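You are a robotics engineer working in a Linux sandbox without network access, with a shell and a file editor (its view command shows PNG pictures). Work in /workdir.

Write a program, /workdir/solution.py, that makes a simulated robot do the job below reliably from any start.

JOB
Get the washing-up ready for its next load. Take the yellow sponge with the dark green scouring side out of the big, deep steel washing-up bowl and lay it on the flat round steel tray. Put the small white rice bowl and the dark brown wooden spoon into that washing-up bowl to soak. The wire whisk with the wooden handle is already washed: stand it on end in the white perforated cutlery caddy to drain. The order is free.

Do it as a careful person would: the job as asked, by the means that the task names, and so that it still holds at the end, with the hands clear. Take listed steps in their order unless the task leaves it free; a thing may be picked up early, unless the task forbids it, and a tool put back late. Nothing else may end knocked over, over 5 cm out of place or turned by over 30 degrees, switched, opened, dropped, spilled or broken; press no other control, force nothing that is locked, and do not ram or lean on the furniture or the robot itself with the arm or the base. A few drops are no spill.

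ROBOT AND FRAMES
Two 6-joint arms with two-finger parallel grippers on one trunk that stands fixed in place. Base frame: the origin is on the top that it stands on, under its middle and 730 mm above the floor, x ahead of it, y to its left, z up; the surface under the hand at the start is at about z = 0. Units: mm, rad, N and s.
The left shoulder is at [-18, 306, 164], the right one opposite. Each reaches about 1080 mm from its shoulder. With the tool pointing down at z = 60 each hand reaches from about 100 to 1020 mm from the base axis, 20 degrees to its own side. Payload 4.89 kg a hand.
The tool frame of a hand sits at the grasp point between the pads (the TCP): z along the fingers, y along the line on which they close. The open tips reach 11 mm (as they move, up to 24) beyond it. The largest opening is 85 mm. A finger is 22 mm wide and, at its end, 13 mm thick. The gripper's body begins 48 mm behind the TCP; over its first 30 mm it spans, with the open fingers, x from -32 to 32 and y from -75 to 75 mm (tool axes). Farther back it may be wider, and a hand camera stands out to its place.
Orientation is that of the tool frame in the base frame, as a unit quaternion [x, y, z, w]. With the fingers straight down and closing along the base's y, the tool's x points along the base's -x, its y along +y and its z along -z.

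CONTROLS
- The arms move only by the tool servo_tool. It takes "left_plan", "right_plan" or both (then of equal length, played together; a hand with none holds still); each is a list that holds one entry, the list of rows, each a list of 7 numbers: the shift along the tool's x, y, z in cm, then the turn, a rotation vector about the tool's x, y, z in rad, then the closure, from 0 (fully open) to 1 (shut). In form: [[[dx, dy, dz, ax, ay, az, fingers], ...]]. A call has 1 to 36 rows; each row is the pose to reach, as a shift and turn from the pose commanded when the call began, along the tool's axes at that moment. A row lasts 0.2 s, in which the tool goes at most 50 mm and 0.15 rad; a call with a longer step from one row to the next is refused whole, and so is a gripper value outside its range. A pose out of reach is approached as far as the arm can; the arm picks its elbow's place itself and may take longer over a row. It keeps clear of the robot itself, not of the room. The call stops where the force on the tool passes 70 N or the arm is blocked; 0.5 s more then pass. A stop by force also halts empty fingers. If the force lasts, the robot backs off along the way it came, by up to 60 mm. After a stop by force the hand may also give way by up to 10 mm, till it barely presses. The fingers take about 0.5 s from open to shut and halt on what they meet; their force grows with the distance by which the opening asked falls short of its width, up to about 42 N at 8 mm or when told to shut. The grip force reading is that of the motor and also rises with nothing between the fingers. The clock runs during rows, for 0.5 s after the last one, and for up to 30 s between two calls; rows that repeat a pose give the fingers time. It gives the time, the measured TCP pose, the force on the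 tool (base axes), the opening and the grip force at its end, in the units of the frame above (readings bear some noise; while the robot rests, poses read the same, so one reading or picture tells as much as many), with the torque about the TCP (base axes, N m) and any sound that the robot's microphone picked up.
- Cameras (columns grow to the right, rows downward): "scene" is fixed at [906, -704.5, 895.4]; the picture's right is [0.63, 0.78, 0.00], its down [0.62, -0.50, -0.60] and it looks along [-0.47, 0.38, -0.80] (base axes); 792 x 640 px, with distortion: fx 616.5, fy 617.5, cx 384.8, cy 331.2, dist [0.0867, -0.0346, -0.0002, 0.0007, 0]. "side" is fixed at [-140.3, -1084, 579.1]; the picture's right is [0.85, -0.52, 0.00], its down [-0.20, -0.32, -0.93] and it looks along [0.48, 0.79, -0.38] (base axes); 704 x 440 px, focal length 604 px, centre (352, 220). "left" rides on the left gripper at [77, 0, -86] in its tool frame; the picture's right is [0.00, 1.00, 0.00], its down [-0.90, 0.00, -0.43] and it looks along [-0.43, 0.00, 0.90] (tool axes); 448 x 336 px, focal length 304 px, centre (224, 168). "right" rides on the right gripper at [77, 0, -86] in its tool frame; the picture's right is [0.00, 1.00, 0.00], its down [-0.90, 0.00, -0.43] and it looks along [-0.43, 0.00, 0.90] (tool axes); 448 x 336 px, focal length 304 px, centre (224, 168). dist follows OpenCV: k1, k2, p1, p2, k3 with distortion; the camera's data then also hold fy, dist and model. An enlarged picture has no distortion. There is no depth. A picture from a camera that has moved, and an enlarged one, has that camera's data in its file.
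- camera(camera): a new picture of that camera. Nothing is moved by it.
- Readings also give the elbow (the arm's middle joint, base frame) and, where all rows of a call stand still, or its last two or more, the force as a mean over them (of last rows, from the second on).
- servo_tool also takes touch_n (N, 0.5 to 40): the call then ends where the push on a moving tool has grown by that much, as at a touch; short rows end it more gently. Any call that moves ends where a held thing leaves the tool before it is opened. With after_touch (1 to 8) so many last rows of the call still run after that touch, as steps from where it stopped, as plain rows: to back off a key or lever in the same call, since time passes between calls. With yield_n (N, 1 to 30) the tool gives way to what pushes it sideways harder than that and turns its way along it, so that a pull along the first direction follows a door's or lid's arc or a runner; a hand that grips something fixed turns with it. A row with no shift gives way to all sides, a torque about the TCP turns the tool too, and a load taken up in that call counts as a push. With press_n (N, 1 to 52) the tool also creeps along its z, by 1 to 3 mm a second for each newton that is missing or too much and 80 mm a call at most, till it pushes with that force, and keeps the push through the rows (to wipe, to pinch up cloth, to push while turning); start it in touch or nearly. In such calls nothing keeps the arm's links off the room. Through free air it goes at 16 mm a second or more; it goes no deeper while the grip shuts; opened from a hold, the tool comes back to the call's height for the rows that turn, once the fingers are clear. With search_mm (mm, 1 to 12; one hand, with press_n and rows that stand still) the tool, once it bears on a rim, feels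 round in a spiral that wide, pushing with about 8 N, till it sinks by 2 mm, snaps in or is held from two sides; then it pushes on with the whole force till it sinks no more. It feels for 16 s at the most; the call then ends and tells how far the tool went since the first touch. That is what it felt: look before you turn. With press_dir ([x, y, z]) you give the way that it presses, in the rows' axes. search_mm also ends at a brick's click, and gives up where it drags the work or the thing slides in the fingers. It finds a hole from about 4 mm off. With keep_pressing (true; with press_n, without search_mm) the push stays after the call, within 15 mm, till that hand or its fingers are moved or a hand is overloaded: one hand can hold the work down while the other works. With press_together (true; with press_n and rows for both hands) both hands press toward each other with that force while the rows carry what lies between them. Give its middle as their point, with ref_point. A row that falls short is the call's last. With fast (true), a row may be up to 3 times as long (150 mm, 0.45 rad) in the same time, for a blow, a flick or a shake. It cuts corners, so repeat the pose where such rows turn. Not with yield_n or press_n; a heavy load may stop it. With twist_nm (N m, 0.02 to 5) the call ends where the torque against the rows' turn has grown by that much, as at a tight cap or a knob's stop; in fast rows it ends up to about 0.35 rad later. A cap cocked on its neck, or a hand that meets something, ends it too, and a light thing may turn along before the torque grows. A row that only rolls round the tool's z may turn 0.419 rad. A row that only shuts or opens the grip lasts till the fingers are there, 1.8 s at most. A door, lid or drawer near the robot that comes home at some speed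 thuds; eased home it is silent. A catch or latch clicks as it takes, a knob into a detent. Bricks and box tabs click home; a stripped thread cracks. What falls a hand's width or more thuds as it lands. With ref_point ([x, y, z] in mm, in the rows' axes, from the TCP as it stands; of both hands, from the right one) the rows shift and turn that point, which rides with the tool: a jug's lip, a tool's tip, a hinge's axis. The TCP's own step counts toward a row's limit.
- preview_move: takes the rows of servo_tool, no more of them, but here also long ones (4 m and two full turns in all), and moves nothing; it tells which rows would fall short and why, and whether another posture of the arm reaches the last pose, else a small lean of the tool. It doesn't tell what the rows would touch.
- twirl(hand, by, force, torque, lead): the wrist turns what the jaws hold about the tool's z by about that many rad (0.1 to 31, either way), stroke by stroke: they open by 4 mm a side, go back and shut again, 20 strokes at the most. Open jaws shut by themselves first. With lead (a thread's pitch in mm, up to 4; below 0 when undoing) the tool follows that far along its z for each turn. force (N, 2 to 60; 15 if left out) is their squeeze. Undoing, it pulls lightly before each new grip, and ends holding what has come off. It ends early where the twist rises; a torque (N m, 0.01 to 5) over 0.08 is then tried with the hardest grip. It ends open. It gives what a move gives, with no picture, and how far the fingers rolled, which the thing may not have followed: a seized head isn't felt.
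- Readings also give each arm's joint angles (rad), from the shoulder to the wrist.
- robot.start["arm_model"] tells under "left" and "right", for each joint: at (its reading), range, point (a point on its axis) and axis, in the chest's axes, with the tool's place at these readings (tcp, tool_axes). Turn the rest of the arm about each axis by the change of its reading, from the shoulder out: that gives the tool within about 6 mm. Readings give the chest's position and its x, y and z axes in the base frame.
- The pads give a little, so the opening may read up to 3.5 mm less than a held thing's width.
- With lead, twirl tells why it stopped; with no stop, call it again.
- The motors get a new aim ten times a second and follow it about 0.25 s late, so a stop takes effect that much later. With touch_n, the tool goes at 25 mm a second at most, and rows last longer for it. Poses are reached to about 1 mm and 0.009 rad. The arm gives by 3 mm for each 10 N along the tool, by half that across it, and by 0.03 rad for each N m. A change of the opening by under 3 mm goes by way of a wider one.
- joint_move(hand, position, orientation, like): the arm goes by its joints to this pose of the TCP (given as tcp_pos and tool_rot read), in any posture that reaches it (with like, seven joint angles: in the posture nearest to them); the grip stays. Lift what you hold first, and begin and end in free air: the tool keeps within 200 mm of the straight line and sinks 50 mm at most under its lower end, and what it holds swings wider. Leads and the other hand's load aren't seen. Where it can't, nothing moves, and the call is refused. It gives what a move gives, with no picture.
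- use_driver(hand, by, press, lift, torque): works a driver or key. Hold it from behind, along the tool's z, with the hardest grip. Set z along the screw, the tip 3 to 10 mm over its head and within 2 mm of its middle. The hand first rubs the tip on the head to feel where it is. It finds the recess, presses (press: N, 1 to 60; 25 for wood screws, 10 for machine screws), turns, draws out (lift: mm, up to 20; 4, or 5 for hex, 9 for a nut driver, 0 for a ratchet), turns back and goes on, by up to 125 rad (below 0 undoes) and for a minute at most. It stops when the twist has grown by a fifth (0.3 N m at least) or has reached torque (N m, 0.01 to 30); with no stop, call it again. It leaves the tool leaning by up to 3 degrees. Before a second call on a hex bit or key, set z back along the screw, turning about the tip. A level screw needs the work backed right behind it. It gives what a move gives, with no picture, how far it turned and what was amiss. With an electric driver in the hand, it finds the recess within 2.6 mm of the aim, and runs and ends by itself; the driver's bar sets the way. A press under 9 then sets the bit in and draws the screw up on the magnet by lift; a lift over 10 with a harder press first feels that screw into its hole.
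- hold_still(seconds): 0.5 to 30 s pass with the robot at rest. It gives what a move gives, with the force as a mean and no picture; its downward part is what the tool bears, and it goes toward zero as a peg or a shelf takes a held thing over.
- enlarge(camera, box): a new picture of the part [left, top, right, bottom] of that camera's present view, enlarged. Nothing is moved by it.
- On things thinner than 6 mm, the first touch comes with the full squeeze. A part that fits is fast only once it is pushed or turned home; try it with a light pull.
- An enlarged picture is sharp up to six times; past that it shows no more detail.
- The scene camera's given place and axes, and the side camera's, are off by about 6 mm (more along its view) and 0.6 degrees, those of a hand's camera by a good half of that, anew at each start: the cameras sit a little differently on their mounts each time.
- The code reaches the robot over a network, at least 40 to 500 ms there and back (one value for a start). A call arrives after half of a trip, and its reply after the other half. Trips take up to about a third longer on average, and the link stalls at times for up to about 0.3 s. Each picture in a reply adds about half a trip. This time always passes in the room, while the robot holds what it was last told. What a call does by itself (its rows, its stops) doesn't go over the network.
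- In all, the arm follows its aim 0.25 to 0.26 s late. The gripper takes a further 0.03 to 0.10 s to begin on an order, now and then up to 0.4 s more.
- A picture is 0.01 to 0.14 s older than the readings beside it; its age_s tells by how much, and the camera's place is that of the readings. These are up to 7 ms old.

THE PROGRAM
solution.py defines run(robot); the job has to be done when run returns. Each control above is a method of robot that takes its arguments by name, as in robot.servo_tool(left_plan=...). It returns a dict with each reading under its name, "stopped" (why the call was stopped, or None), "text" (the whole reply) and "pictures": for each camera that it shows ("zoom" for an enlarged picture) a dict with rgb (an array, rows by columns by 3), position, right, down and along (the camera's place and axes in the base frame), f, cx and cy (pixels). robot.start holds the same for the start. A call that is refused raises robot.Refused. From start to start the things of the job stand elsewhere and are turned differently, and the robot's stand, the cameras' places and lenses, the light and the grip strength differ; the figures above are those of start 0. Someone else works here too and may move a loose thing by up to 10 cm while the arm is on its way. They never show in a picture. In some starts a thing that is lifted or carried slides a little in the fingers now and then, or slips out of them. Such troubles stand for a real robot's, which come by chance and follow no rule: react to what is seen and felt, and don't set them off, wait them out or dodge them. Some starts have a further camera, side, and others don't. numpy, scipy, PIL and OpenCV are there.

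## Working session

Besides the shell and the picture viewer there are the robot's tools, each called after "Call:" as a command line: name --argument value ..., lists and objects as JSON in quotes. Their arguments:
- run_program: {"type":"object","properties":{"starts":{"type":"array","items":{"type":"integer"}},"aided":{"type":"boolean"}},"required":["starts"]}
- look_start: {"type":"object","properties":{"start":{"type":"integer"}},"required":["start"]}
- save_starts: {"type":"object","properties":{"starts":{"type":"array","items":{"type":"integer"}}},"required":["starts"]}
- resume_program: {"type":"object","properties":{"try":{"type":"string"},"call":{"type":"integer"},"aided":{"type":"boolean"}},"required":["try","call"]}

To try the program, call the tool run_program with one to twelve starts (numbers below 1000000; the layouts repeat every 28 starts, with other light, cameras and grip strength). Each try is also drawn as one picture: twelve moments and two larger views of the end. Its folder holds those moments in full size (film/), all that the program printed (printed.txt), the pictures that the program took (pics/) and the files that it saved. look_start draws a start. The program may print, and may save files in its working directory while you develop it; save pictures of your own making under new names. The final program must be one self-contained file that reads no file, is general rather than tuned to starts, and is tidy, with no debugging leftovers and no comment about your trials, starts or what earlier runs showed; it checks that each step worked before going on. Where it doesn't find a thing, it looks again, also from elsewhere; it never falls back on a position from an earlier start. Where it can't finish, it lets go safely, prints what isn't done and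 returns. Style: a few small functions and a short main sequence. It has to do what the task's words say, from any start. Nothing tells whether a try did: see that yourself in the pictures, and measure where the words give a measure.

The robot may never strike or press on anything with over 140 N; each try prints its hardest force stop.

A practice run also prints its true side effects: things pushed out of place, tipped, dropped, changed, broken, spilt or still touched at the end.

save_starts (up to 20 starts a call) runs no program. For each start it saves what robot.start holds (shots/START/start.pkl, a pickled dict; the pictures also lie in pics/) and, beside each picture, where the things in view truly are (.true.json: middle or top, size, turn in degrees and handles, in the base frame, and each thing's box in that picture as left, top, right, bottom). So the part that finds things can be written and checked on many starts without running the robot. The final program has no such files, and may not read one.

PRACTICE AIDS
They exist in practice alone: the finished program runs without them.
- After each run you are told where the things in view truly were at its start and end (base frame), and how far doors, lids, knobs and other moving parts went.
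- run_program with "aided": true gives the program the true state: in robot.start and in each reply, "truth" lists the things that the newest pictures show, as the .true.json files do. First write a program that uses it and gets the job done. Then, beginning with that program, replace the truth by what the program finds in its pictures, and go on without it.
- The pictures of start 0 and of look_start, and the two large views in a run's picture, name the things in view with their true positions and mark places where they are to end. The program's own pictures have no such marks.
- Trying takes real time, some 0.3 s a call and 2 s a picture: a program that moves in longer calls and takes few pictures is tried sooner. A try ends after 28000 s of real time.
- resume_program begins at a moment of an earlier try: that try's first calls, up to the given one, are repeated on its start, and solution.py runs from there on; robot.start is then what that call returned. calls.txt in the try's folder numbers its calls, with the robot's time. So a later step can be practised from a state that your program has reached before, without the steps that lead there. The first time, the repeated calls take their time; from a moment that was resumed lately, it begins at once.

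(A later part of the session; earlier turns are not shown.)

Call:
run_program --starts '[1024,1025,1026,1027,1028,1029,1030,1031,1032,1033,1034,1035]'

```text
start 1024: the program ran to its end; ended at 316 s after 117 calls; force stops 0; side effects: none; picture: runs/048_start1024/film.png
truly, at the start (base frame, mm): scouring sponge middle [645.0, -421.0, 41.0]; round steel tray top [585.0, -100.0, 3.0], turned -90.0 degrees; rice bowl middle [198.0, -47.0, 31.0], turned -40.0 degrees; steel washing bowl top [595.0, -427.0, 3.0], turned -90.0 degrees; wooden eating spoon middle [335.0, -107.0, 4.0], turned -98.0 degrees; wire egg whisk middle [388.0, -146.0, 9.0], turned -90.0 degrees; cutlery caddy top [234.0, -278.0, 2.0], turned 22.0 degrees; round steel tray middle [585.0, -100.0, 20.0], turned -90.0 degrees; cutlery caddy middle [239.0, -276.0, 54.0], turned 21.0 degrees; measuring jug middle [500.0, 220.0, 73.0], turned 60.0 degrees; lid middle [595.0, 355.0, 282.0], turned 90.0 degrees
truly, at the end (base frame, mm): scouring sponge middle [603.0, -101.0, 24.0]; round steel tray top [585.0, -100.0, 3.0], turned -90.0 degrees; rice bowl middle [589.0, -424.0, 35.0], turned 21.0 degrees; steel washing bowl top [595.0, -427.0, 3.0], turned -90.0 degrees; wooden eating spoon middle [601.0, -381.0, 8.0], turned 180.0 degrees; wire egg whisk middle [237.0, -290.0, 92.0], turned 120.0 degrees; cutlery caddy top [234.0, -278.0, 2.0], turned 22.0 degrees; spray bottle trigger middle [198.0, 542.0, 225.0], turned to -0.0 degrees (shut 0.0, open 20.0); cutlery caddy middle [239.0, -276.0, 54.0], turned 21.0 degrees; lid middle [595.0, 355.0, 282.0], turned 90.0 degrees; spray bottle middle [230.0, 560.0, 135.0], turned 30.0 degrees
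truly, parts that move: spray bottle trigger turns from 0 (shut) to 20 (open) degrees: -0 at the start, -0 to -0 on the way, -0 at the end
whisk: stopped in row 7 (right hand): the held thing left the tool; the commanded pose is now the measured one
All done.

start 1025: the program ran to its end; ended at 443 s after 147 calls; force stops 0; side effects: none; picture: runs/048_start1025/film.png
truly, at the start (base frame, mm): scouring sponge middle [645.0, -421.0, 41.0]; round steel tray top [585.0, -100.0, 3.0], turned -90.0 degrees; rice bowl middle [172.0, -101.0, 31.0], turned -77.0 degrees; steel washing bowl top [595.0, -427.0, 3.0], turned -90.0 degrees; wooden eating spoon middle [112.0, -254.0, 4.0], turned -5.0 degrees; wire egg whisk middle [352.0, -35.0, 9.0], turned 131.0 degrees; cutlery caddy top [248.0, -359.0, 2.0], turned -111.0 degrees; plastic cup middle [400.0, -650.0, 56.0], turned -90.0 degrees; steel washing bowl middle [595.0, -407.0, 69.0], turned -90.0 degrees; chopping board middle [515.0, -893.0, 160.0], turned 0.0 degrees; chopping board middle [525.0, -893.0, 160.0], turned 0.0 degrees; round steel tray middle [585.0, -100.0, 20.0], turned -90.0 degrees; board stand middle [538.0, -888.0, 39.0], turned -90.0 degrees; measuring jug middle [500.0, 220.0, 73.0], turned 60.0 degrees
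truly, at the end (base frame, mm): scouring sponge middle [605.0, -104.0, 24.0]; round steel tray top [582.0, -100.0, 3.0], turned -90.0 degrees; rice bowl middle [610.0, -429.0, 35.0], turned 24.0 degrees; steel washing bowl top [595.0, -427.0, 3.0], turned -90.0 degrees; wooden eating spoon middle [582.0, -390.0, 8.0], turned -125.0 degrees; wire egg whisk middle [245.0, -366.0, 92.0], turned 132.0 degrees; cutlery caddy top [248.0, -359.0, 2.0], turned -111.0 degrees; cutlery caddy middle [246.0, -364.0, 54.0], turned -112.0 degrees; steel washing bowl middle [595.0, -407.0, 69.0], turned -90.0 degrees
bowl: stopped in row 10 (right hand): the held thing left the tool; the commanded pose is now the measured one
All done.

start 1026: the program ran to its end; ended at 307 s after 108 calls; force stops 0; side effects: none; picture: runs/048_start1026/film.png
truly, at the start (base frame, mm): scouring sponge middle [645.0, -421.0, 41.0]; round steel tray top [585.0, -100.0, 3.0], turned -90.0 degrees; rice bowl middle [-11.0, -163.0, 31.0], turned 24.0 degrees; steel washing bowl top [595.0, -427.0, 3.0], turned -90.0 degrees; wooden eating spoon middle [239.0, -235.0, 4.0], turned -1.0 degrees; wire egg whisk middle [370.0, -49.0, 9.0], turned 71.0 degrees; plastic cup middle [400.0, -650.0, 56.0], turned -90.0 degrees; measuring jug middle [500.0, 220.0, 73.0], turned 60.0 degrees; lid middle [595.0, 355.0, 282.0], turned 90.0 degrees; steel washing bowl middle [595.0, -407.0, 69.0], turned -90.0 degrees; round steel tray middle [585.0, -100.0, 20.0], turned -90.0 degrees; cutlery caddy middle [304.0, -340.0, 54.0], turned 150.0 degrees; chopping board middle [515.0, -893.0, 160.0], turned 0.0 degrees; chopping board middle [525.0, -893.0, 160.0], turned 0.0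 degrees
truly, at the end (base frame, mm): scouring sponge middle [601.0, -103.0, 24.0]; round steel tray top [585.0, -100.0, 3.0], turned -90.0 degrees; rice bowl middle [608.0, -416.0, 35.0], turned -166.0 degrees; steel washing bowl top [595.0, -427.0, 3.0], turned -90.0 degrees; wire egg whisk middle [303.0, -350.0, 92.0], turned -86.0 degrees; cutlery caddy top [308.0, -342.0, 2.0], turned 151.0 degrees; spray bottle trigger middle [198.0, 542.0, 225.0], turned to -0.0 degrees (shut 0.0, open 20.0); cutlery caddy middle [304.0, -340.0, 54.0], turned 150.0 degrees; lid middle [595.0, 355.0, 282.0], turned 90.0 degrees; spray bottle middle [230.0, 560.0, 135.0], turned 30.0 degrees; steel washing bowl middle [595.0, -407.0, 69.0], turned -90.0 degrees; plastic cup middle [400.0, -650.0, 56.0], turned -90.0 degrees
truly, parts that move: spray bottle trigger turns from 0 (shut) to 20 (open) degrees: -0 at the start, -0 to -0 on the way, -0 at the end
bowl: the bowl has moved
All done.

start 1027: the program ran to its end; ended at 300 s after 108 calls; force stops 0; side effects: none; picture: runs/048_start1027/film.png
truly, at the start (base frame, mm): scouring sponge middle [645.0, -421.0, 41.0]; round steel tray top [585.0, -100.0, 3.0], turned -90.0 degrees; rice bowl middle [11.0, -211.0, 31.0], turned -62.0 degrees; steel washing bowl top [595.0, -427.0, 3.0], turned -90.0 degrees; wooden eating spoon middle [297.0, -94.0, 4.0], turned 92.0 degrees; wire egg whisk middle [356.0, -135.0, 9.0], turned -83.0 degrees; round steel tray middle [585.0, -100.0, 20.0], turned -90.0 degrees; plastic cup middle [400.0, -650.0, 56.0], turned -90.0 degrees; steel washing bowl middle [595.0, -407.0, 69.0], turned -90.0 degrees; chopping board middle [515.0, -893.0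, 160.0], turned 0.0 degrees; chopping board middle [525.0, -893.0, 160.0], turned 0.0 degrees; measuring jug middle [500.0, 220.0, 73.0], turned 60.0 degrees; lid middle [595.0, 355.0, 282.0], turned 90.0 degrees
truly, at the end (base frame, mm): scouring sponge middle [601.0, -98.0, 24.0]; round steel tray top [585.0, -100.0, 3.0], turned -90.0 degrees; rice bowl middle [610.0, -399.0, 35.0], turned 132.0 degrees; steel washing bowl top [595.0, -427.0, 3.0], turned -90.0 degrees; wooden eating spoon middle [568.0, -419.0, 8.0], turned 105.0 degrees; wire egg whisk middle [279.0, -417.0, 92.0], turned -56.0 degrees; cutlery caddy top [282.0, -409.0, 2.0], turned 163.0 degrees; spray bottle trigger middle [198.0, 542.0, 225.0], turned to -0.0 degrees (shut 0.0, open 20.0); cutlery caddy middle [277.0, -408.0, 54.0], turned 162.0 degrees; lid middle [595.0, 355.0, 282.0], turned 90.0 degrees; spray bottle middle [230.0, 560.0, 135.0], turned 30.0 degrees; plastic cup middle [400.0, -650.0, 56.0], turned -90.0 degrees; steel washing bowl middle [595.0, -407.0, 69.0], turned -90.0 degrees
truly, parts that move: spray bottle trigger turns from 0 (shut) to 20 (open) degrees: -0 at the start, -0 to -0 on the way, -0 at the end
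bowl: the bowl has moved
All done.

start 1028: the program ran to its end; ended at 269 s after 101 calls; force stops 0; side effects: none; picture: runs/048_start1028/film.png
truly, at the start (base frame, mm): scouring sponge middle [645.0, -421.0, 41.0]; round steel tray top [585.0, -100.0, 3.0], turned -90.0 degrees; rice bowl middle [80.0, -211.0, 31.0], turned -144.0 degrees; steel washing bowl top [595.0, -427.0, 3.0], turned -90.0 degrees; wooden eating spoon middle [225.0, -89.0, 4.0], turned -91.0 degrees; wire egg whisk middle [291.0, -44.0, 9.0], turned -78.0 degrees; steel washing bowl middle [595.0, -407.0, 69.0], turned -90.0 degrees; plastic cup middle [400.0, -650.0, 56.0], turned -90.0 degrees; cutlery caddy middle [219.0, -378.0, 54.0], turned 52.0 degrees; round steel tray middle [585.0, -100.0, 20.0], turned -90.0 degrees; measuring jug middle [500.0, 220.0, 73.0], turned 60.0 degrees
truly, at the end (base frame, mm): scouring sponge middle [595.0, -101.0, 24.0]; round steel tray top [585.0, -100.0, 3.0], turned -90.0 degrees; rice bowl middle [601.0, -421.0, 35.0], turned -110.0 degrees; steel washing bowl top [595.0, -426.0, 3.0], turned -90.0 degrees; wooden eating spoon middle [593.0, -374.0, 8.0], turned -166.0 degrees; wire egg whisk middle [208.0, -390.0, 92.0], turned -165.0 degrees; cutlery caddy top [216.0, -382.0, 2.0], turned 53.0 degrees; spray bottle trigger middle [198.0, 542.0, 225.0], turned to -0.0 degrees (shut 0.0, open 20.0); cutlery caddy middle [219.0, -378.0, 54.0], turned 52.0 degrees; lid middle [595.0, 355.0, 282.0], turned 90.0 degrees; spray bottle middle [230.0, 560.0, 135.0], turned 30.0 degrees
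truly, parts that move: spray bottle trigger turns from 0 (shut) to 20 (open) degrees: -0 at the start, -0 to -0 on the way, -0 at the end
All done.

start 1029: the program ran to its end; ended at 330 s after 124 calls; force stops 0; side effects: none; picture: runs/048_start1029/film.png
truly, at the start (base frame, mm): scouring sponge middle [645.0, -421.0, 41.0]; round steel tray top [557.0, -66.0, 3.0], turned -91.0 degrees; rice bowl middle [173.0, -192.0, 31.0], turned -132.0 degrees; steel washing bowl top [595.0, -427.0, 3.0], turned -90.0 degrees; wooden eating spoon middle [333.0, -225.0, 4.0], turned -94.0 degrees; wire egg whisk middle [184.0, -52.0, 9.0], turned 178.0 degrees; cutlery caddy top [291.0, -496.0, 2.0], turned 141.0 degrees; round steel tray middle [557.0, -66.0, 20.0], turned -91.0 degrees; plastic cup middle [400.0, -650.0, 56.0], turned -90.0 degrees; cutlery caddy middle [287.0, -493.0, 54.0], turned 140.0 degrees; steel washing bowl middle [595.0, -407.0, 69.0], turned -90.0 degrees; measuring jug middle [500.0, 220.0, 73.0], turned 60.0 degrees
truly, at the end (base frame, mm): scouring sponge middle [570.0, -63.0, 24.0]; round steel tray top [557.0, -66.0, 3.0], turned -91.0 degrees; rice bowl middle [602.0, -417.0, 35.0], turned -50.0 degrees; steel washing bowl top [595.0, -427.0, 3.0], turned -90.0 degrees; wooden eating spoon middle [578.0, -382.0, 8.0], turned -136.0 degrees; wire egg whisk middle [285.0, -499.0, 92.0], turned 179.0 degrees; cutlery caddy top [291.0, -496.0, 2.0], turned 141.0 degrees; cutlery caddy middle [287.0, -493.0, 54.0], turned 140.0 degrees; plastic cup middle [400.0, -650.0, 56.0], turned -90.0 degrees; lid middle [595.0, 355.0, 282.0], turned 90.0 degrees; spray bottle middle [230.0, 560.0, 135.0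], turned 30.0 degrees; steel washing bowl middle [595.0, -407.0, 69.0], turned -90.0 degrees
bowl: the bowl has moved
All done.

start 1030: the program ran to its end; ended at 336 s after 124 calls; force stops 0; side effects: none; picture: runs/048_start1030/film.png
truly, at the start (base frame, mm): scouring sponge middle [645.0, -421.0, 41.0]; round steel tray top [585.0, -100.0, 3.0], turned -90.0 degrees; rice bowl middle [-5.0, -169.0, 31.0], turned 127.0 degrees; steel washing bowl top [595.0, -427.0, 3.0], turned -90.0 degrees; wooden eating spoon middle [229.0, -296.0, 4.0], turned -85.0 degrees; wire egg whisk middle [375.0, -120.0, 9.0], turned -71.0 degrees; cutlery caddy top [359.0, -324.0, 2.0], turned 122.0 degrees; round steel tray middle [585.0, -100.0, 20.0], turned -90.0 degrees; cutlery caddy middle [356.0, -320.0, 54.0], turned 121.0 degrees; plastic cup middle [400.0, -650.0, 56.0], turned -90.0 degrees; steel washing bowl middle [595.0, -407.0, 69.0], turned -90.0 degrees; measuring jug middle [500.0, 220.0, 73.0], turned 60.0 degrees
truly, at the end (base frame, mm): scouring sponge middle [601.0, -105.0, 24.0]; round steel tray top [585.0, -100.0, 3.0], turned -90.0 degrees; rice bowl middle [605.0, -417.0, 35.0], turned 111.0 degrees; steel washing bowl top [595.0, -427.0, 3.0], turned -90.0 degrees; wooden eating spoon middle [574.0, -396.0, 8.0], turned -124.0 degrees; wire egg whisk middle [362.0, -332.0, 92.0], turned 152.0 degrees; cutlery caddy top [358.0, -323.0, 2.0], turned 122.0 degrees; spray bottle trigger middle [198.0, 542.0, 225.0], turned to -0.0 degrees (shut 0.0, open 20.0); cutlery caddy middle [356.0, -319.0, 54.0], turned 121.0 degrees; steel washing bowl middle [595.0, -407.0, 69.0], turned -90.0 degrees; spray bottle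 middle [230.0, 560.0, 135.0], turned 30.0 degrees; plastic cup middle [400.0, -650.0, 56.0], turned -90.0 degrees
truly, parts that move: spray bottle trigger turns from 0 (shut) to 20 (open) degrees: -0 at the start, -0 to -0 on the way, -0 at the end
bowl: the bowl has moved
bowl: stopped in row 3 (right hand): the held thing left the tool; the commanded pose is now the measured one
All done.

start 1031: the program ran to its end; ended at 332 s after 116 calls; force stops 0; side effects: none; picture: runs/048_start1031/film.png
truly, at the start (base frame, mm): scouring sponge middle [645.0, -521.0, 41.0]; round steel tray top [585.0, -200.0, 3.0], turned -90.0 degrees; rice bowl middle [102.0, -134.0, 31.0], turned 99.0 degrees; steel washing bowl top [595.0, -527.0, 3.0], turned -90.0 degrees; wooden eating spoon middle [319.0, -176.0, 4.0], turned -89.0 degrees; wire egg whisk middle [386.0, -211.0, 9.0], turned 77.0 degrees; cutlery caddy top [267.0, -485.0, 2.0], turned -99.0 degrees; measuring jug middle [500.0, 120.0, 73.0], turned 60.0 degrees; olive oil bottle middle [595.0, 255.0, 144.0], turned 90.0 degrees; cutlery caddy middle [266.0, -490.0, 54.0], turned -100.0 degrees
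truly, at the end (base frame, mm): scouring sponge middle [598.0, -203.0, 24.0]; round steel tray top [585.0, -200.0, 3.0], turned -90.0 degrees; rice bowl middle [602.0, -520.0, 35.0], turned -178.0 degrees; steel washing bowl top [595.0, -527.0, 3.0], turned -90.0 degrees; wooden eating spoon middle [583.0, -482.0, 8.0], turned -150.0 degrees; wire egg whisk middle [263.0, -498.0, 92.0], turned -47.0 degrees; cutlery caddy top [267.0, -485.0, 2.0], turned -99.0 degrees; cutlery caddy middle [266.0, -490.0, 54.0], turned -100.0 degrees; steel washing bowl middle [595.0, -507.0, 69.0], turned -90.0 degrees; plastic cup middle [400.0, -750.0, 56.0], turned -90.0 degrees
All done.

start 1032: the program ran to its end; ended at 281 s after 101 calls; force stops 0; side effects: none; picture: runs/048_start1032/film.png
truly, at the start (base frame, mm): scouring sponge middle [645.0, -521.0, 41.0]; round steel tray top [585.0, -200.0, 3.0], turned -90.0 degrees; rice bowl middle [71.0, -169.0, 31.0], turned 19.0 degrees; steel washing bowl top [595.0, -527.0, 3.0], turned -90.0 degrees; wooden eating spoon middle [300.0, -230.0, 4.0], turned -90.0 degrees; wire egg whisk middle [357.0, -170.0, 9.0], turned 78.0 degrees; cutlery caddy top [309.0, -437.0, 2.0], turned 47.0 degrees; steel washing bowl middle [595.0, -507.0, 69.0], turned -90.0 degrees; lid middle [595.0, 255.0, 282.0], turned 90.0 degrees; measuring jug middle [500.0, 120.0, 73.0], turned 60.0 degrees; round steel tray middle [585.0, -200.0, 20.0], turned -90.0 degrees; plastic cup middle [400.0, -750.0, 56.0], turned -90.0 degrees; olive oil bottle middle [595.0, 255.0, 144.0], turned 90.0 degrees; mug middle [780.0, 82.0, 48.0], turned -90.0 degrees; cutlery caddy middle [312.0, -433.0, 54.0], turned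 46.0 degrees
truly, at the end (base frame, mm): scouring sponge middle [597.0, -202.0, 24.0]; round steel tray top [585.0, -200.0, 3.0], turned -90.0 degrees; rice bowl middle [600.0, -519.0, 35.0], turned 84.0 degrees; steel washing bowl top [595.0, -527.0, 3.0], turned -90.0 degrees; wooden eating spoon middle [585.0, -480.0, 8.0], turned -150.0 degrees; wire egg whisk middle [302.0, -440.0, 92.0], turned 17.0 degrees; cutlery caddy top [309.0, -437.0, 2.0], turned 47.0 degrees; spray bottle trigger middle [198.0, 442.0, 225.0], turned to -0.0 degrees (shut 0.0, open 20.0); cutlery caddy middle [312.0, -433.0, 54.0], turned 46.0 degrees; steel washing bowl middle [595.0, -507.0, 69.0], turned -90.0 degrees; spray bottle middle [230.0, 460.0, 135.0], turned 30.0 degrees; lid middle [595.0, 255.0, 282.0], turned 90.0 degrees
truly, parts that move: spray bottle trigger turns from 0 (shut) to 20 (open) degrees: -0 at the start, -0 to -0 on the way, -0 at the end
All done.

start 1033: the program ran to its end; ended at 299 s after 116 calls; force stops 0; side effects: none; picture: runs/048_start1033/film.png
truly, at the start (base frame, mm): scouring sponge middle [645.0, -421.0, 41.0]; round steel tray top [588.0, -51.0, 3.0], turned -89.0 degrees; rice bowl middle [33.0, -213.0, 31.0], turned -47.0 degrees; steel washing bowl top [595.0, -427.0, 3.0], turned -90.0 degrees; wooden eating spoon middle [305.0, -179.0, 4.0], turned -94.0 degrees; wire egg whisk middle [243.0, -140.0, 9.0], turned 90.0 degrees; cutlery caddy top [217.0, -400.0, 2.0], turned -23.0 degrees; cutlery caddy middle [222.0, -402.0, 54.0], turned -24.0 degrees; round steel tray middle [588.0, -51.0, 20.0], turned -89.0 degrees; measuring jug middle [500.0, 220.0, 73.0], turned 60.0 degrees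; plastic cup middle [400.0, -650.0, 56.0], turned -90.0 degrees; steel washing bowl middle [595.0, -407.0, 69.0], turned -90.0 degrees
truly, at the end (base frame, mm): scouring sponge middle [611.0, -50.0, 24.0]; round steel tray top [588.0, -51.0, 3.0], turned -89.0 degrees; rice bowl middle [589.0, -420.0, 35.0], turned -74.0 degrees; steel washing bowl top [595.0, -427.0, 3.0], turned -90.0 degrees; wooden eating spoon middle [606.0, -366.0, 8.0], turned -174.0 degrees; wire egg whisk middle [214.0, -409.0, 92.0], turned -50.0 degrees; cutlery caddy top [217.0, -400.0, 2.0], turned -23.0 degrees; spray bottle trigger middle [198.0, 542.0, 225.0], turned to -0.0 degrees (shut 0.0, open 20.0); cutlery caddy middle [222.0, -402.0, 54.0], turned -24.0 degrees; lid middle [595.0, 355.0, 282.0], turned 90.0 degrees; spray bottle middle [230.0, 560.0, 135.0], turned 30.0 degrees; plastic cup middle [400.0, -650.0, 56.0], turned -90.0 degrees
truly, parts that move: spray bottle trigger turns from 0 (shut) to 20 (open) degrees: -0 at the start, -0 to -0 on the way, -0 at the end
bowl: stopped in row 7 (right hand): the held thing left the tool; the commanded pose is now the measured one
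All done.

start 1034: the program ran to its end; ended at 327 s after 130 calls; force stops 0; side effects: none; picture: runs/048_start1034/film.png
truly, at the start (base frame, mm): scouring sponge middle [645.0, -421.0, 41.0]; round steel tray top [607.0, -61.0, 3.0], turned 93.0 degrees; rice bowl middle [172.0, -222.0, 31.0], turned 118.0 degrees; steel washing bowl top [595.0, -427.0, 3.0], turned -90.0 degrees; wooden eating spoon middle [300.0, -130.0, 4.0], turned -90.0 degrees; wire egg whisk middle [373.0, -131.0, 9.0], turned 86.0 degrees; cutlery caddy top [236.0, -392.0, 2.0], turned 128.0 degrees; cutlery caddy middle [233.0, -388.0, 54.0], turned 127.0 degrees; plastic cup middle [400.0, -650.0, 56.0], turned -90.0 degrees; steel washing bowl middle [595.0, -407.0, 69.0], turned -90.0 degrees; lid middle [595.0, 355.0, 282.0], turned 90.0 degrees; measuring jug middle [500.0, 220.0, 73.0], turned 60.0 degrees; round steel tray middle [607.0, -61.0, 20.0], turned 93.0 degrees
truly, at the end (base frame, mm): scouring sponge middle [619.0, -63.0, 24.0]; round steel tray top [607.0, -61.0, 3.0], turned 93.0 degrees; rice bowl middle [595.0, -424.0, 35.0], turned 128.0 degrees; steel washing bowl top [595.0, -427.0, 3.0], turned -90.0 degrees; wooden eating spoon middle [593.0, -379.0, 8.0], turned 179.0 degrees; wire egg whisk middle [224.0, -398.0, 92.0], turned 60.0 degrees; cutlery caddy top [236.0, -392.0, 2.0], turned 127.0 degrees; spray bottle trigger middle [198.0, 542.0, 225.0], turned to -0.0 degrees (shut 0.0, open 20.0); cutlery caddy middle [233.0, -388.0, 54.0], turned 126.0 degrees; lid middle [595.0, 355.0, 282.0], turned 90.0 degrees; spray bottle middle [230.0, 560.0, 135.0], turned 30.0 degrees; plastic cup middle [400.0, -650.0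, 56.0], turned -90.0 degrees
truly, parts that move: spray bottle trigger turns from 0 (shut) to 20 (open) degrees: -0 at the start, -0 to -0 on the way, -0 at the end
bowl: stopped in row 10 (right hand): the held thing left the tool; the commanded pose is now the measured one
bowl: stopped in row 10 (right hand): the held thing left the tool; the commanded pose is now the measured one
All done.

start 1035: the program ran to its end; ended at 298 s after 115 calls; force stops 0; side effects: none; picture: runs/048_start1035/film.png
truly, at the start (base frame, mm): scouring sponge middle [645.0, -471.0, 41.0]; round steel tray top [585.0, -150.0, 3.0], turned -90.0 degrees; rice bowl middle [66.0, -169.0, 31.0], turned 118.0 degrees; steel washing bowl top [595.0, -477.0, 3.0], turned -90.0 degrees; wooden eating spoon middle [247.0, -180.0, 4.0], turned -93.0 degrees; wire egg whisk middle [326.0, -262.0, 9.0], turned -80.0 degrees; cutlery caddy top [233.0, -388.0, 2.0], turned 104.0 degrees; steel washing bowl middle [595.0, -457.0, 69.0], turned -90.0 degrees; plastic cup middle [400.0, -700.0, 56.0], turned -90.0 degrees; cutlery caddy middle [232.0, -383.0, 54.0], turned 103.0 degrees; measuring jug middle [500.0, 170.0, 73.0], turned 60.0 degrees; round steel tray middle [585.0, -150.0, 20.0], turned -90.0 degrees; lid middle [595.0, 305.0, 282.0], turned 90.0 degrees
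truly, at the end (base frame, mm): scouring sponge middle [594.0, -150.0, 24.0]; round steel tray top [584.0, -151.0, 3.0], turned -90.0 degrees; rice bowl middle [600.0, -471.0, 35.0], turned -175.0 degrees; steel washing bowl top [595.0, -477.0, 3.0], turned -90.0 degrees; wooden eating spoon middle [585.0, -431.0, 8.0], turned -150.0 degrees; wire egg whisk middle [225.0, -386.0, 92.0], turned 142.0 degrees; cutlery caddy top [233.0, -388.0, 2.0], turned 104.0 degrees; spray bottle trigger middle [198.0, 492.0, 225.0], turned to -0.0 degrees (shut 0.0, open 20.0); cutlery caddy middle [232.0, -383.0, 54.0], turned 103.0 degrees; spray bottle middle [230.0, 510.0, 135.0], turned 30.0 degrees; lid middle [595.0, 305.0, 282.0], turned 90.0 degrees
truly, parts that move: spray bottle trigger turns from 0 (shut) to 20 (open) degrees: -0 at the start, -0 to -0 on the way, -0 at the end
All done.
```

View /workdir/runs/048_start1026/film.png

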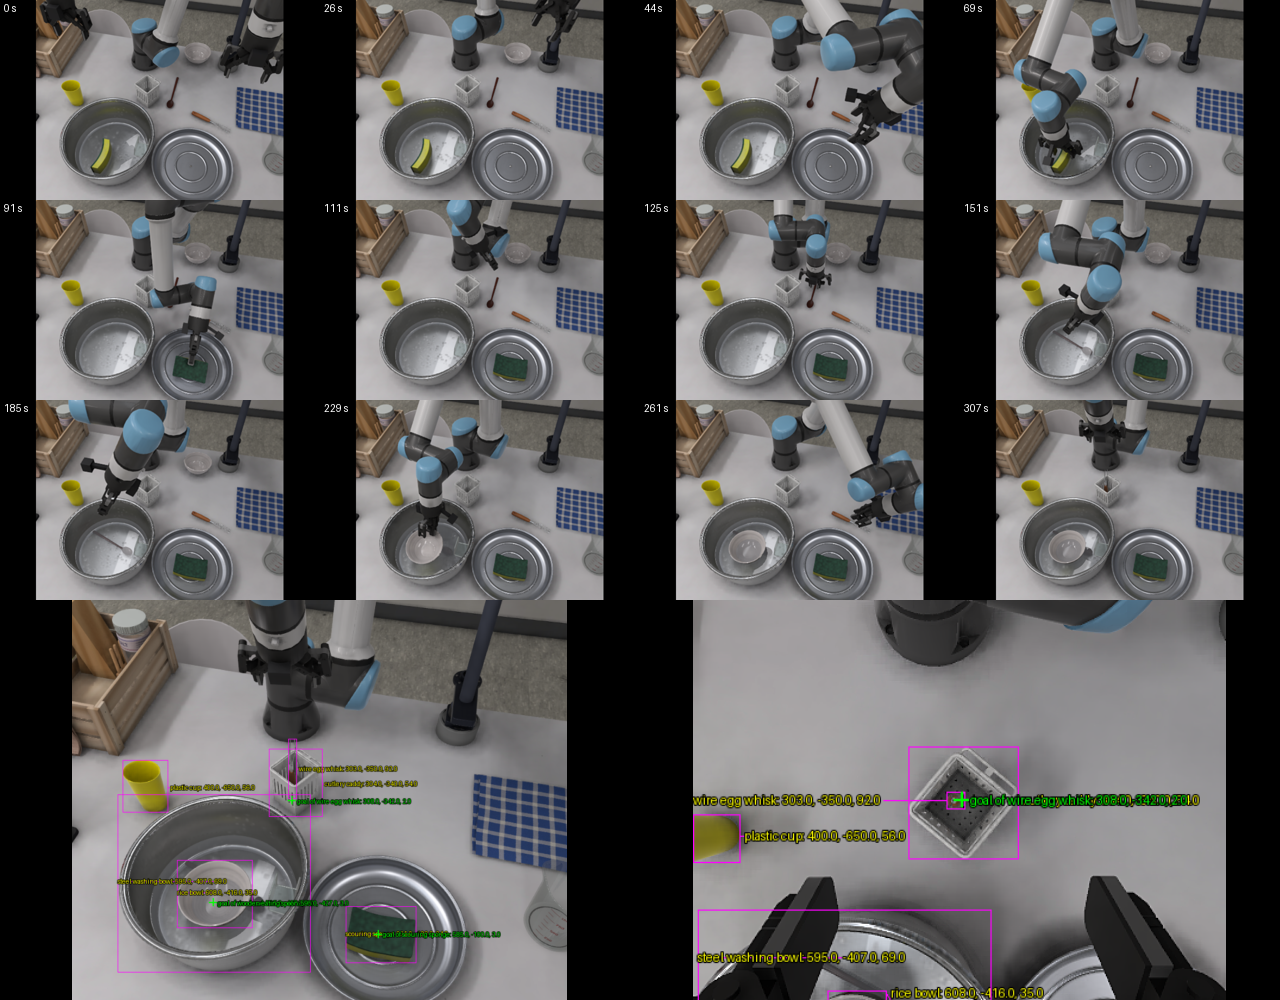

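```bash
cd /workdir && ls runs/048_start1026 runs/048_start1026/pics | head -80; cat runs/048_start1026/calls.txt | cut -c1-150 | head -120
```

```text
runs/048_start1026:
calls.txt
film
film.png
pics
printed.txt
solution.py

runs/048_start1026/pics:
000_left.json
000_left.png
000_right.json
000_right.png
000_scene.json
000_scene.png
000_side.json
000_side.png
004_right.json
004_right.png
006_right.json
006_right.png
009_right.json
009_right.png
011_right.json
011_right.png
014_right.json
014_right.png
016_right.json
016_right.png
019_right.json
019_right.png
022_right.json
022_right.png
024_right.json
024_right.png
030_right.json
030_right.png
048_right.json
048_right.png
051_right.json
051_right.png
054_right.json
054_right.png
058_right.json
058_right.png
064_right.json
064_right.png
076_right.json
076_right.png
078_right.json
078_right.png
082_right.json
082_right.png
086_right.json
086_right.png
090_right.json
090_right.png
092_right.json
092_right.png
096_right.json
096_right.png
110_right.json
110_right.png
113_right.json
113_right.png
115_right.json
115_right.png
119_right.json
119_right.png
124_right.json
124_right.png
136_right.json
136_right.png
1 4.4 s servo_tool
2 8.8 s servo_tool
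3 9.0 s camera
4 12.6 s servo_tool
5 12.8 s camera
6 17.1 s servo_tool
7 17.4 s camera
8 21.4 s servo_tool
9 21.7 s camera
10 25.8 s servo_tool
11 26.0 s camera
12 29.8 s servo_tool
13 30.1 s camera
14 33.8 s servo_tool
15 34.1 s camera
16 43.8 s servo_tool
17 44.1 s camera
18 48.5 s servo_tool
19 48.8 s camera
20 55.5 s servo_tool
21 60.2 s servo_tool
22 63.4 s servo_tool
23 63.7 s camera
24 66.6 s servo_tool
25 69.2 s servo_tool
26 71.2 s servo_tool
27 73.9 s servo_tool
28 78.7 s servo_tool
29 84.7 s servo_tool
30 86.4 s servo_tool
31 90.8 s servo_tool
32 92.5 s servo_tool
33 94.5 s servo_tool
34 97.1 s servo_tool
35 99.9 s servo_tool
36 100.1 s camera
37 104.4 s servo_tool
38 104.6 s camera
39 110.4 s servo_tool
40 110.7 s camera
41 116.6 s servo_tool
42 122.0 s servo_tool
43 122.2 s camera
44 125.2 s servo_tool
45 127.9 s servo_tool
46 129.0 s servo_tool
47 130.6 s servo_tool
48 130.8 s camera
49 133.9 s servo_tool
50 137.9 s servo_tool
51 142.1 s servo_tool
52 144.0 s servo_tool
53 145.6 s servo_tool
54 146.8 s servo_tool
55 148.3 s servo_tool
56 150.7 s servo_tool
57 151.0 s camera
58 154.2 s servo_tool
59 154.5 s camera
60 160.1 s servo_tool
61 164.5 s servo_tool
62 164.8 s camera
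63 172.4 s servo_tool
64 176.5 s servo_tool
65 176.8 s camera
66 179.0 s servo_tool
67 184.7 s servo_tool
68 185.0 s camera
69 192.2 s servo_tool
70 192.5 s camera
71 200.4 s servo_tool
72 204.6 s servo_tool
73 204.8 s camera
74 207.8 s servo_tool
75 210.4 s servo_tool
76 212.1 s servo_tool
77 214.9 s servo_tool
78 222.4 s servo_tool
79 228.4 s servo_tool
80 230.4 s servo_tool
81 232.0 s servo_tool
82 233.1 s servo_tool
83 235.3 s servo_tool
84 238.5 s servo_tool
85 238.8 s camera
86 244.5 s servo_tool
87 244.8 s camera
88 249.3 s servo_tool
89 249.6 s camera
90 255.9 s servo_tool
91 261.3 s servo_tool
92 261.5 s camera
93 264.6 s servo_tool
94 267.3 s servo_tool
95 268.5 s servo_tool
96 270.0 s servo_tool
97 270.3 s camera
98 273.4 s servo_tool
99 280.8 s servo_tool
100 286.9 s servo_tool
101 288.7 s servo_tool
102 291.4 s servo_tool
103 292.9 s servo_tool
104 294.9 s servo_tool
105 296.5 s servo_tool
106 303.5 s servo_tool
107 303.7 s camera
108 307.0 s servo_tool
```

```bash
cd /workdir && python3 - <<'EOF'
from PIL import Image
import glob
fs=['runs/048_start1026/pics/110_right.png','runs/048_start1026/pics/113_right.png']
last=sorted(glob.glob('runs/048_start1026/film/*'))
print(last[-4:])
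ims=[Image.open(f).convert('RGB') for f in fs]
W=sum(i.width for i in ims)
m=Image.new('RGB',(W,ims[0].height))
x=0
for i in ims: m.paste(i,(x,0)); x+=i.width
m=m.resize((int(W*1.4),int(m.height*1.4)),Image.LANCZOS)
m.save('/tmp/chk1026.png')
EOF
```

```text
['runs/048_start1026/film/08_185s.png', 'runs/048_start1026/film/09_229s.png', 'runs/048_start1026/film/10_261s.png', 'runs/048_start1026/film/11_307s.png']
```

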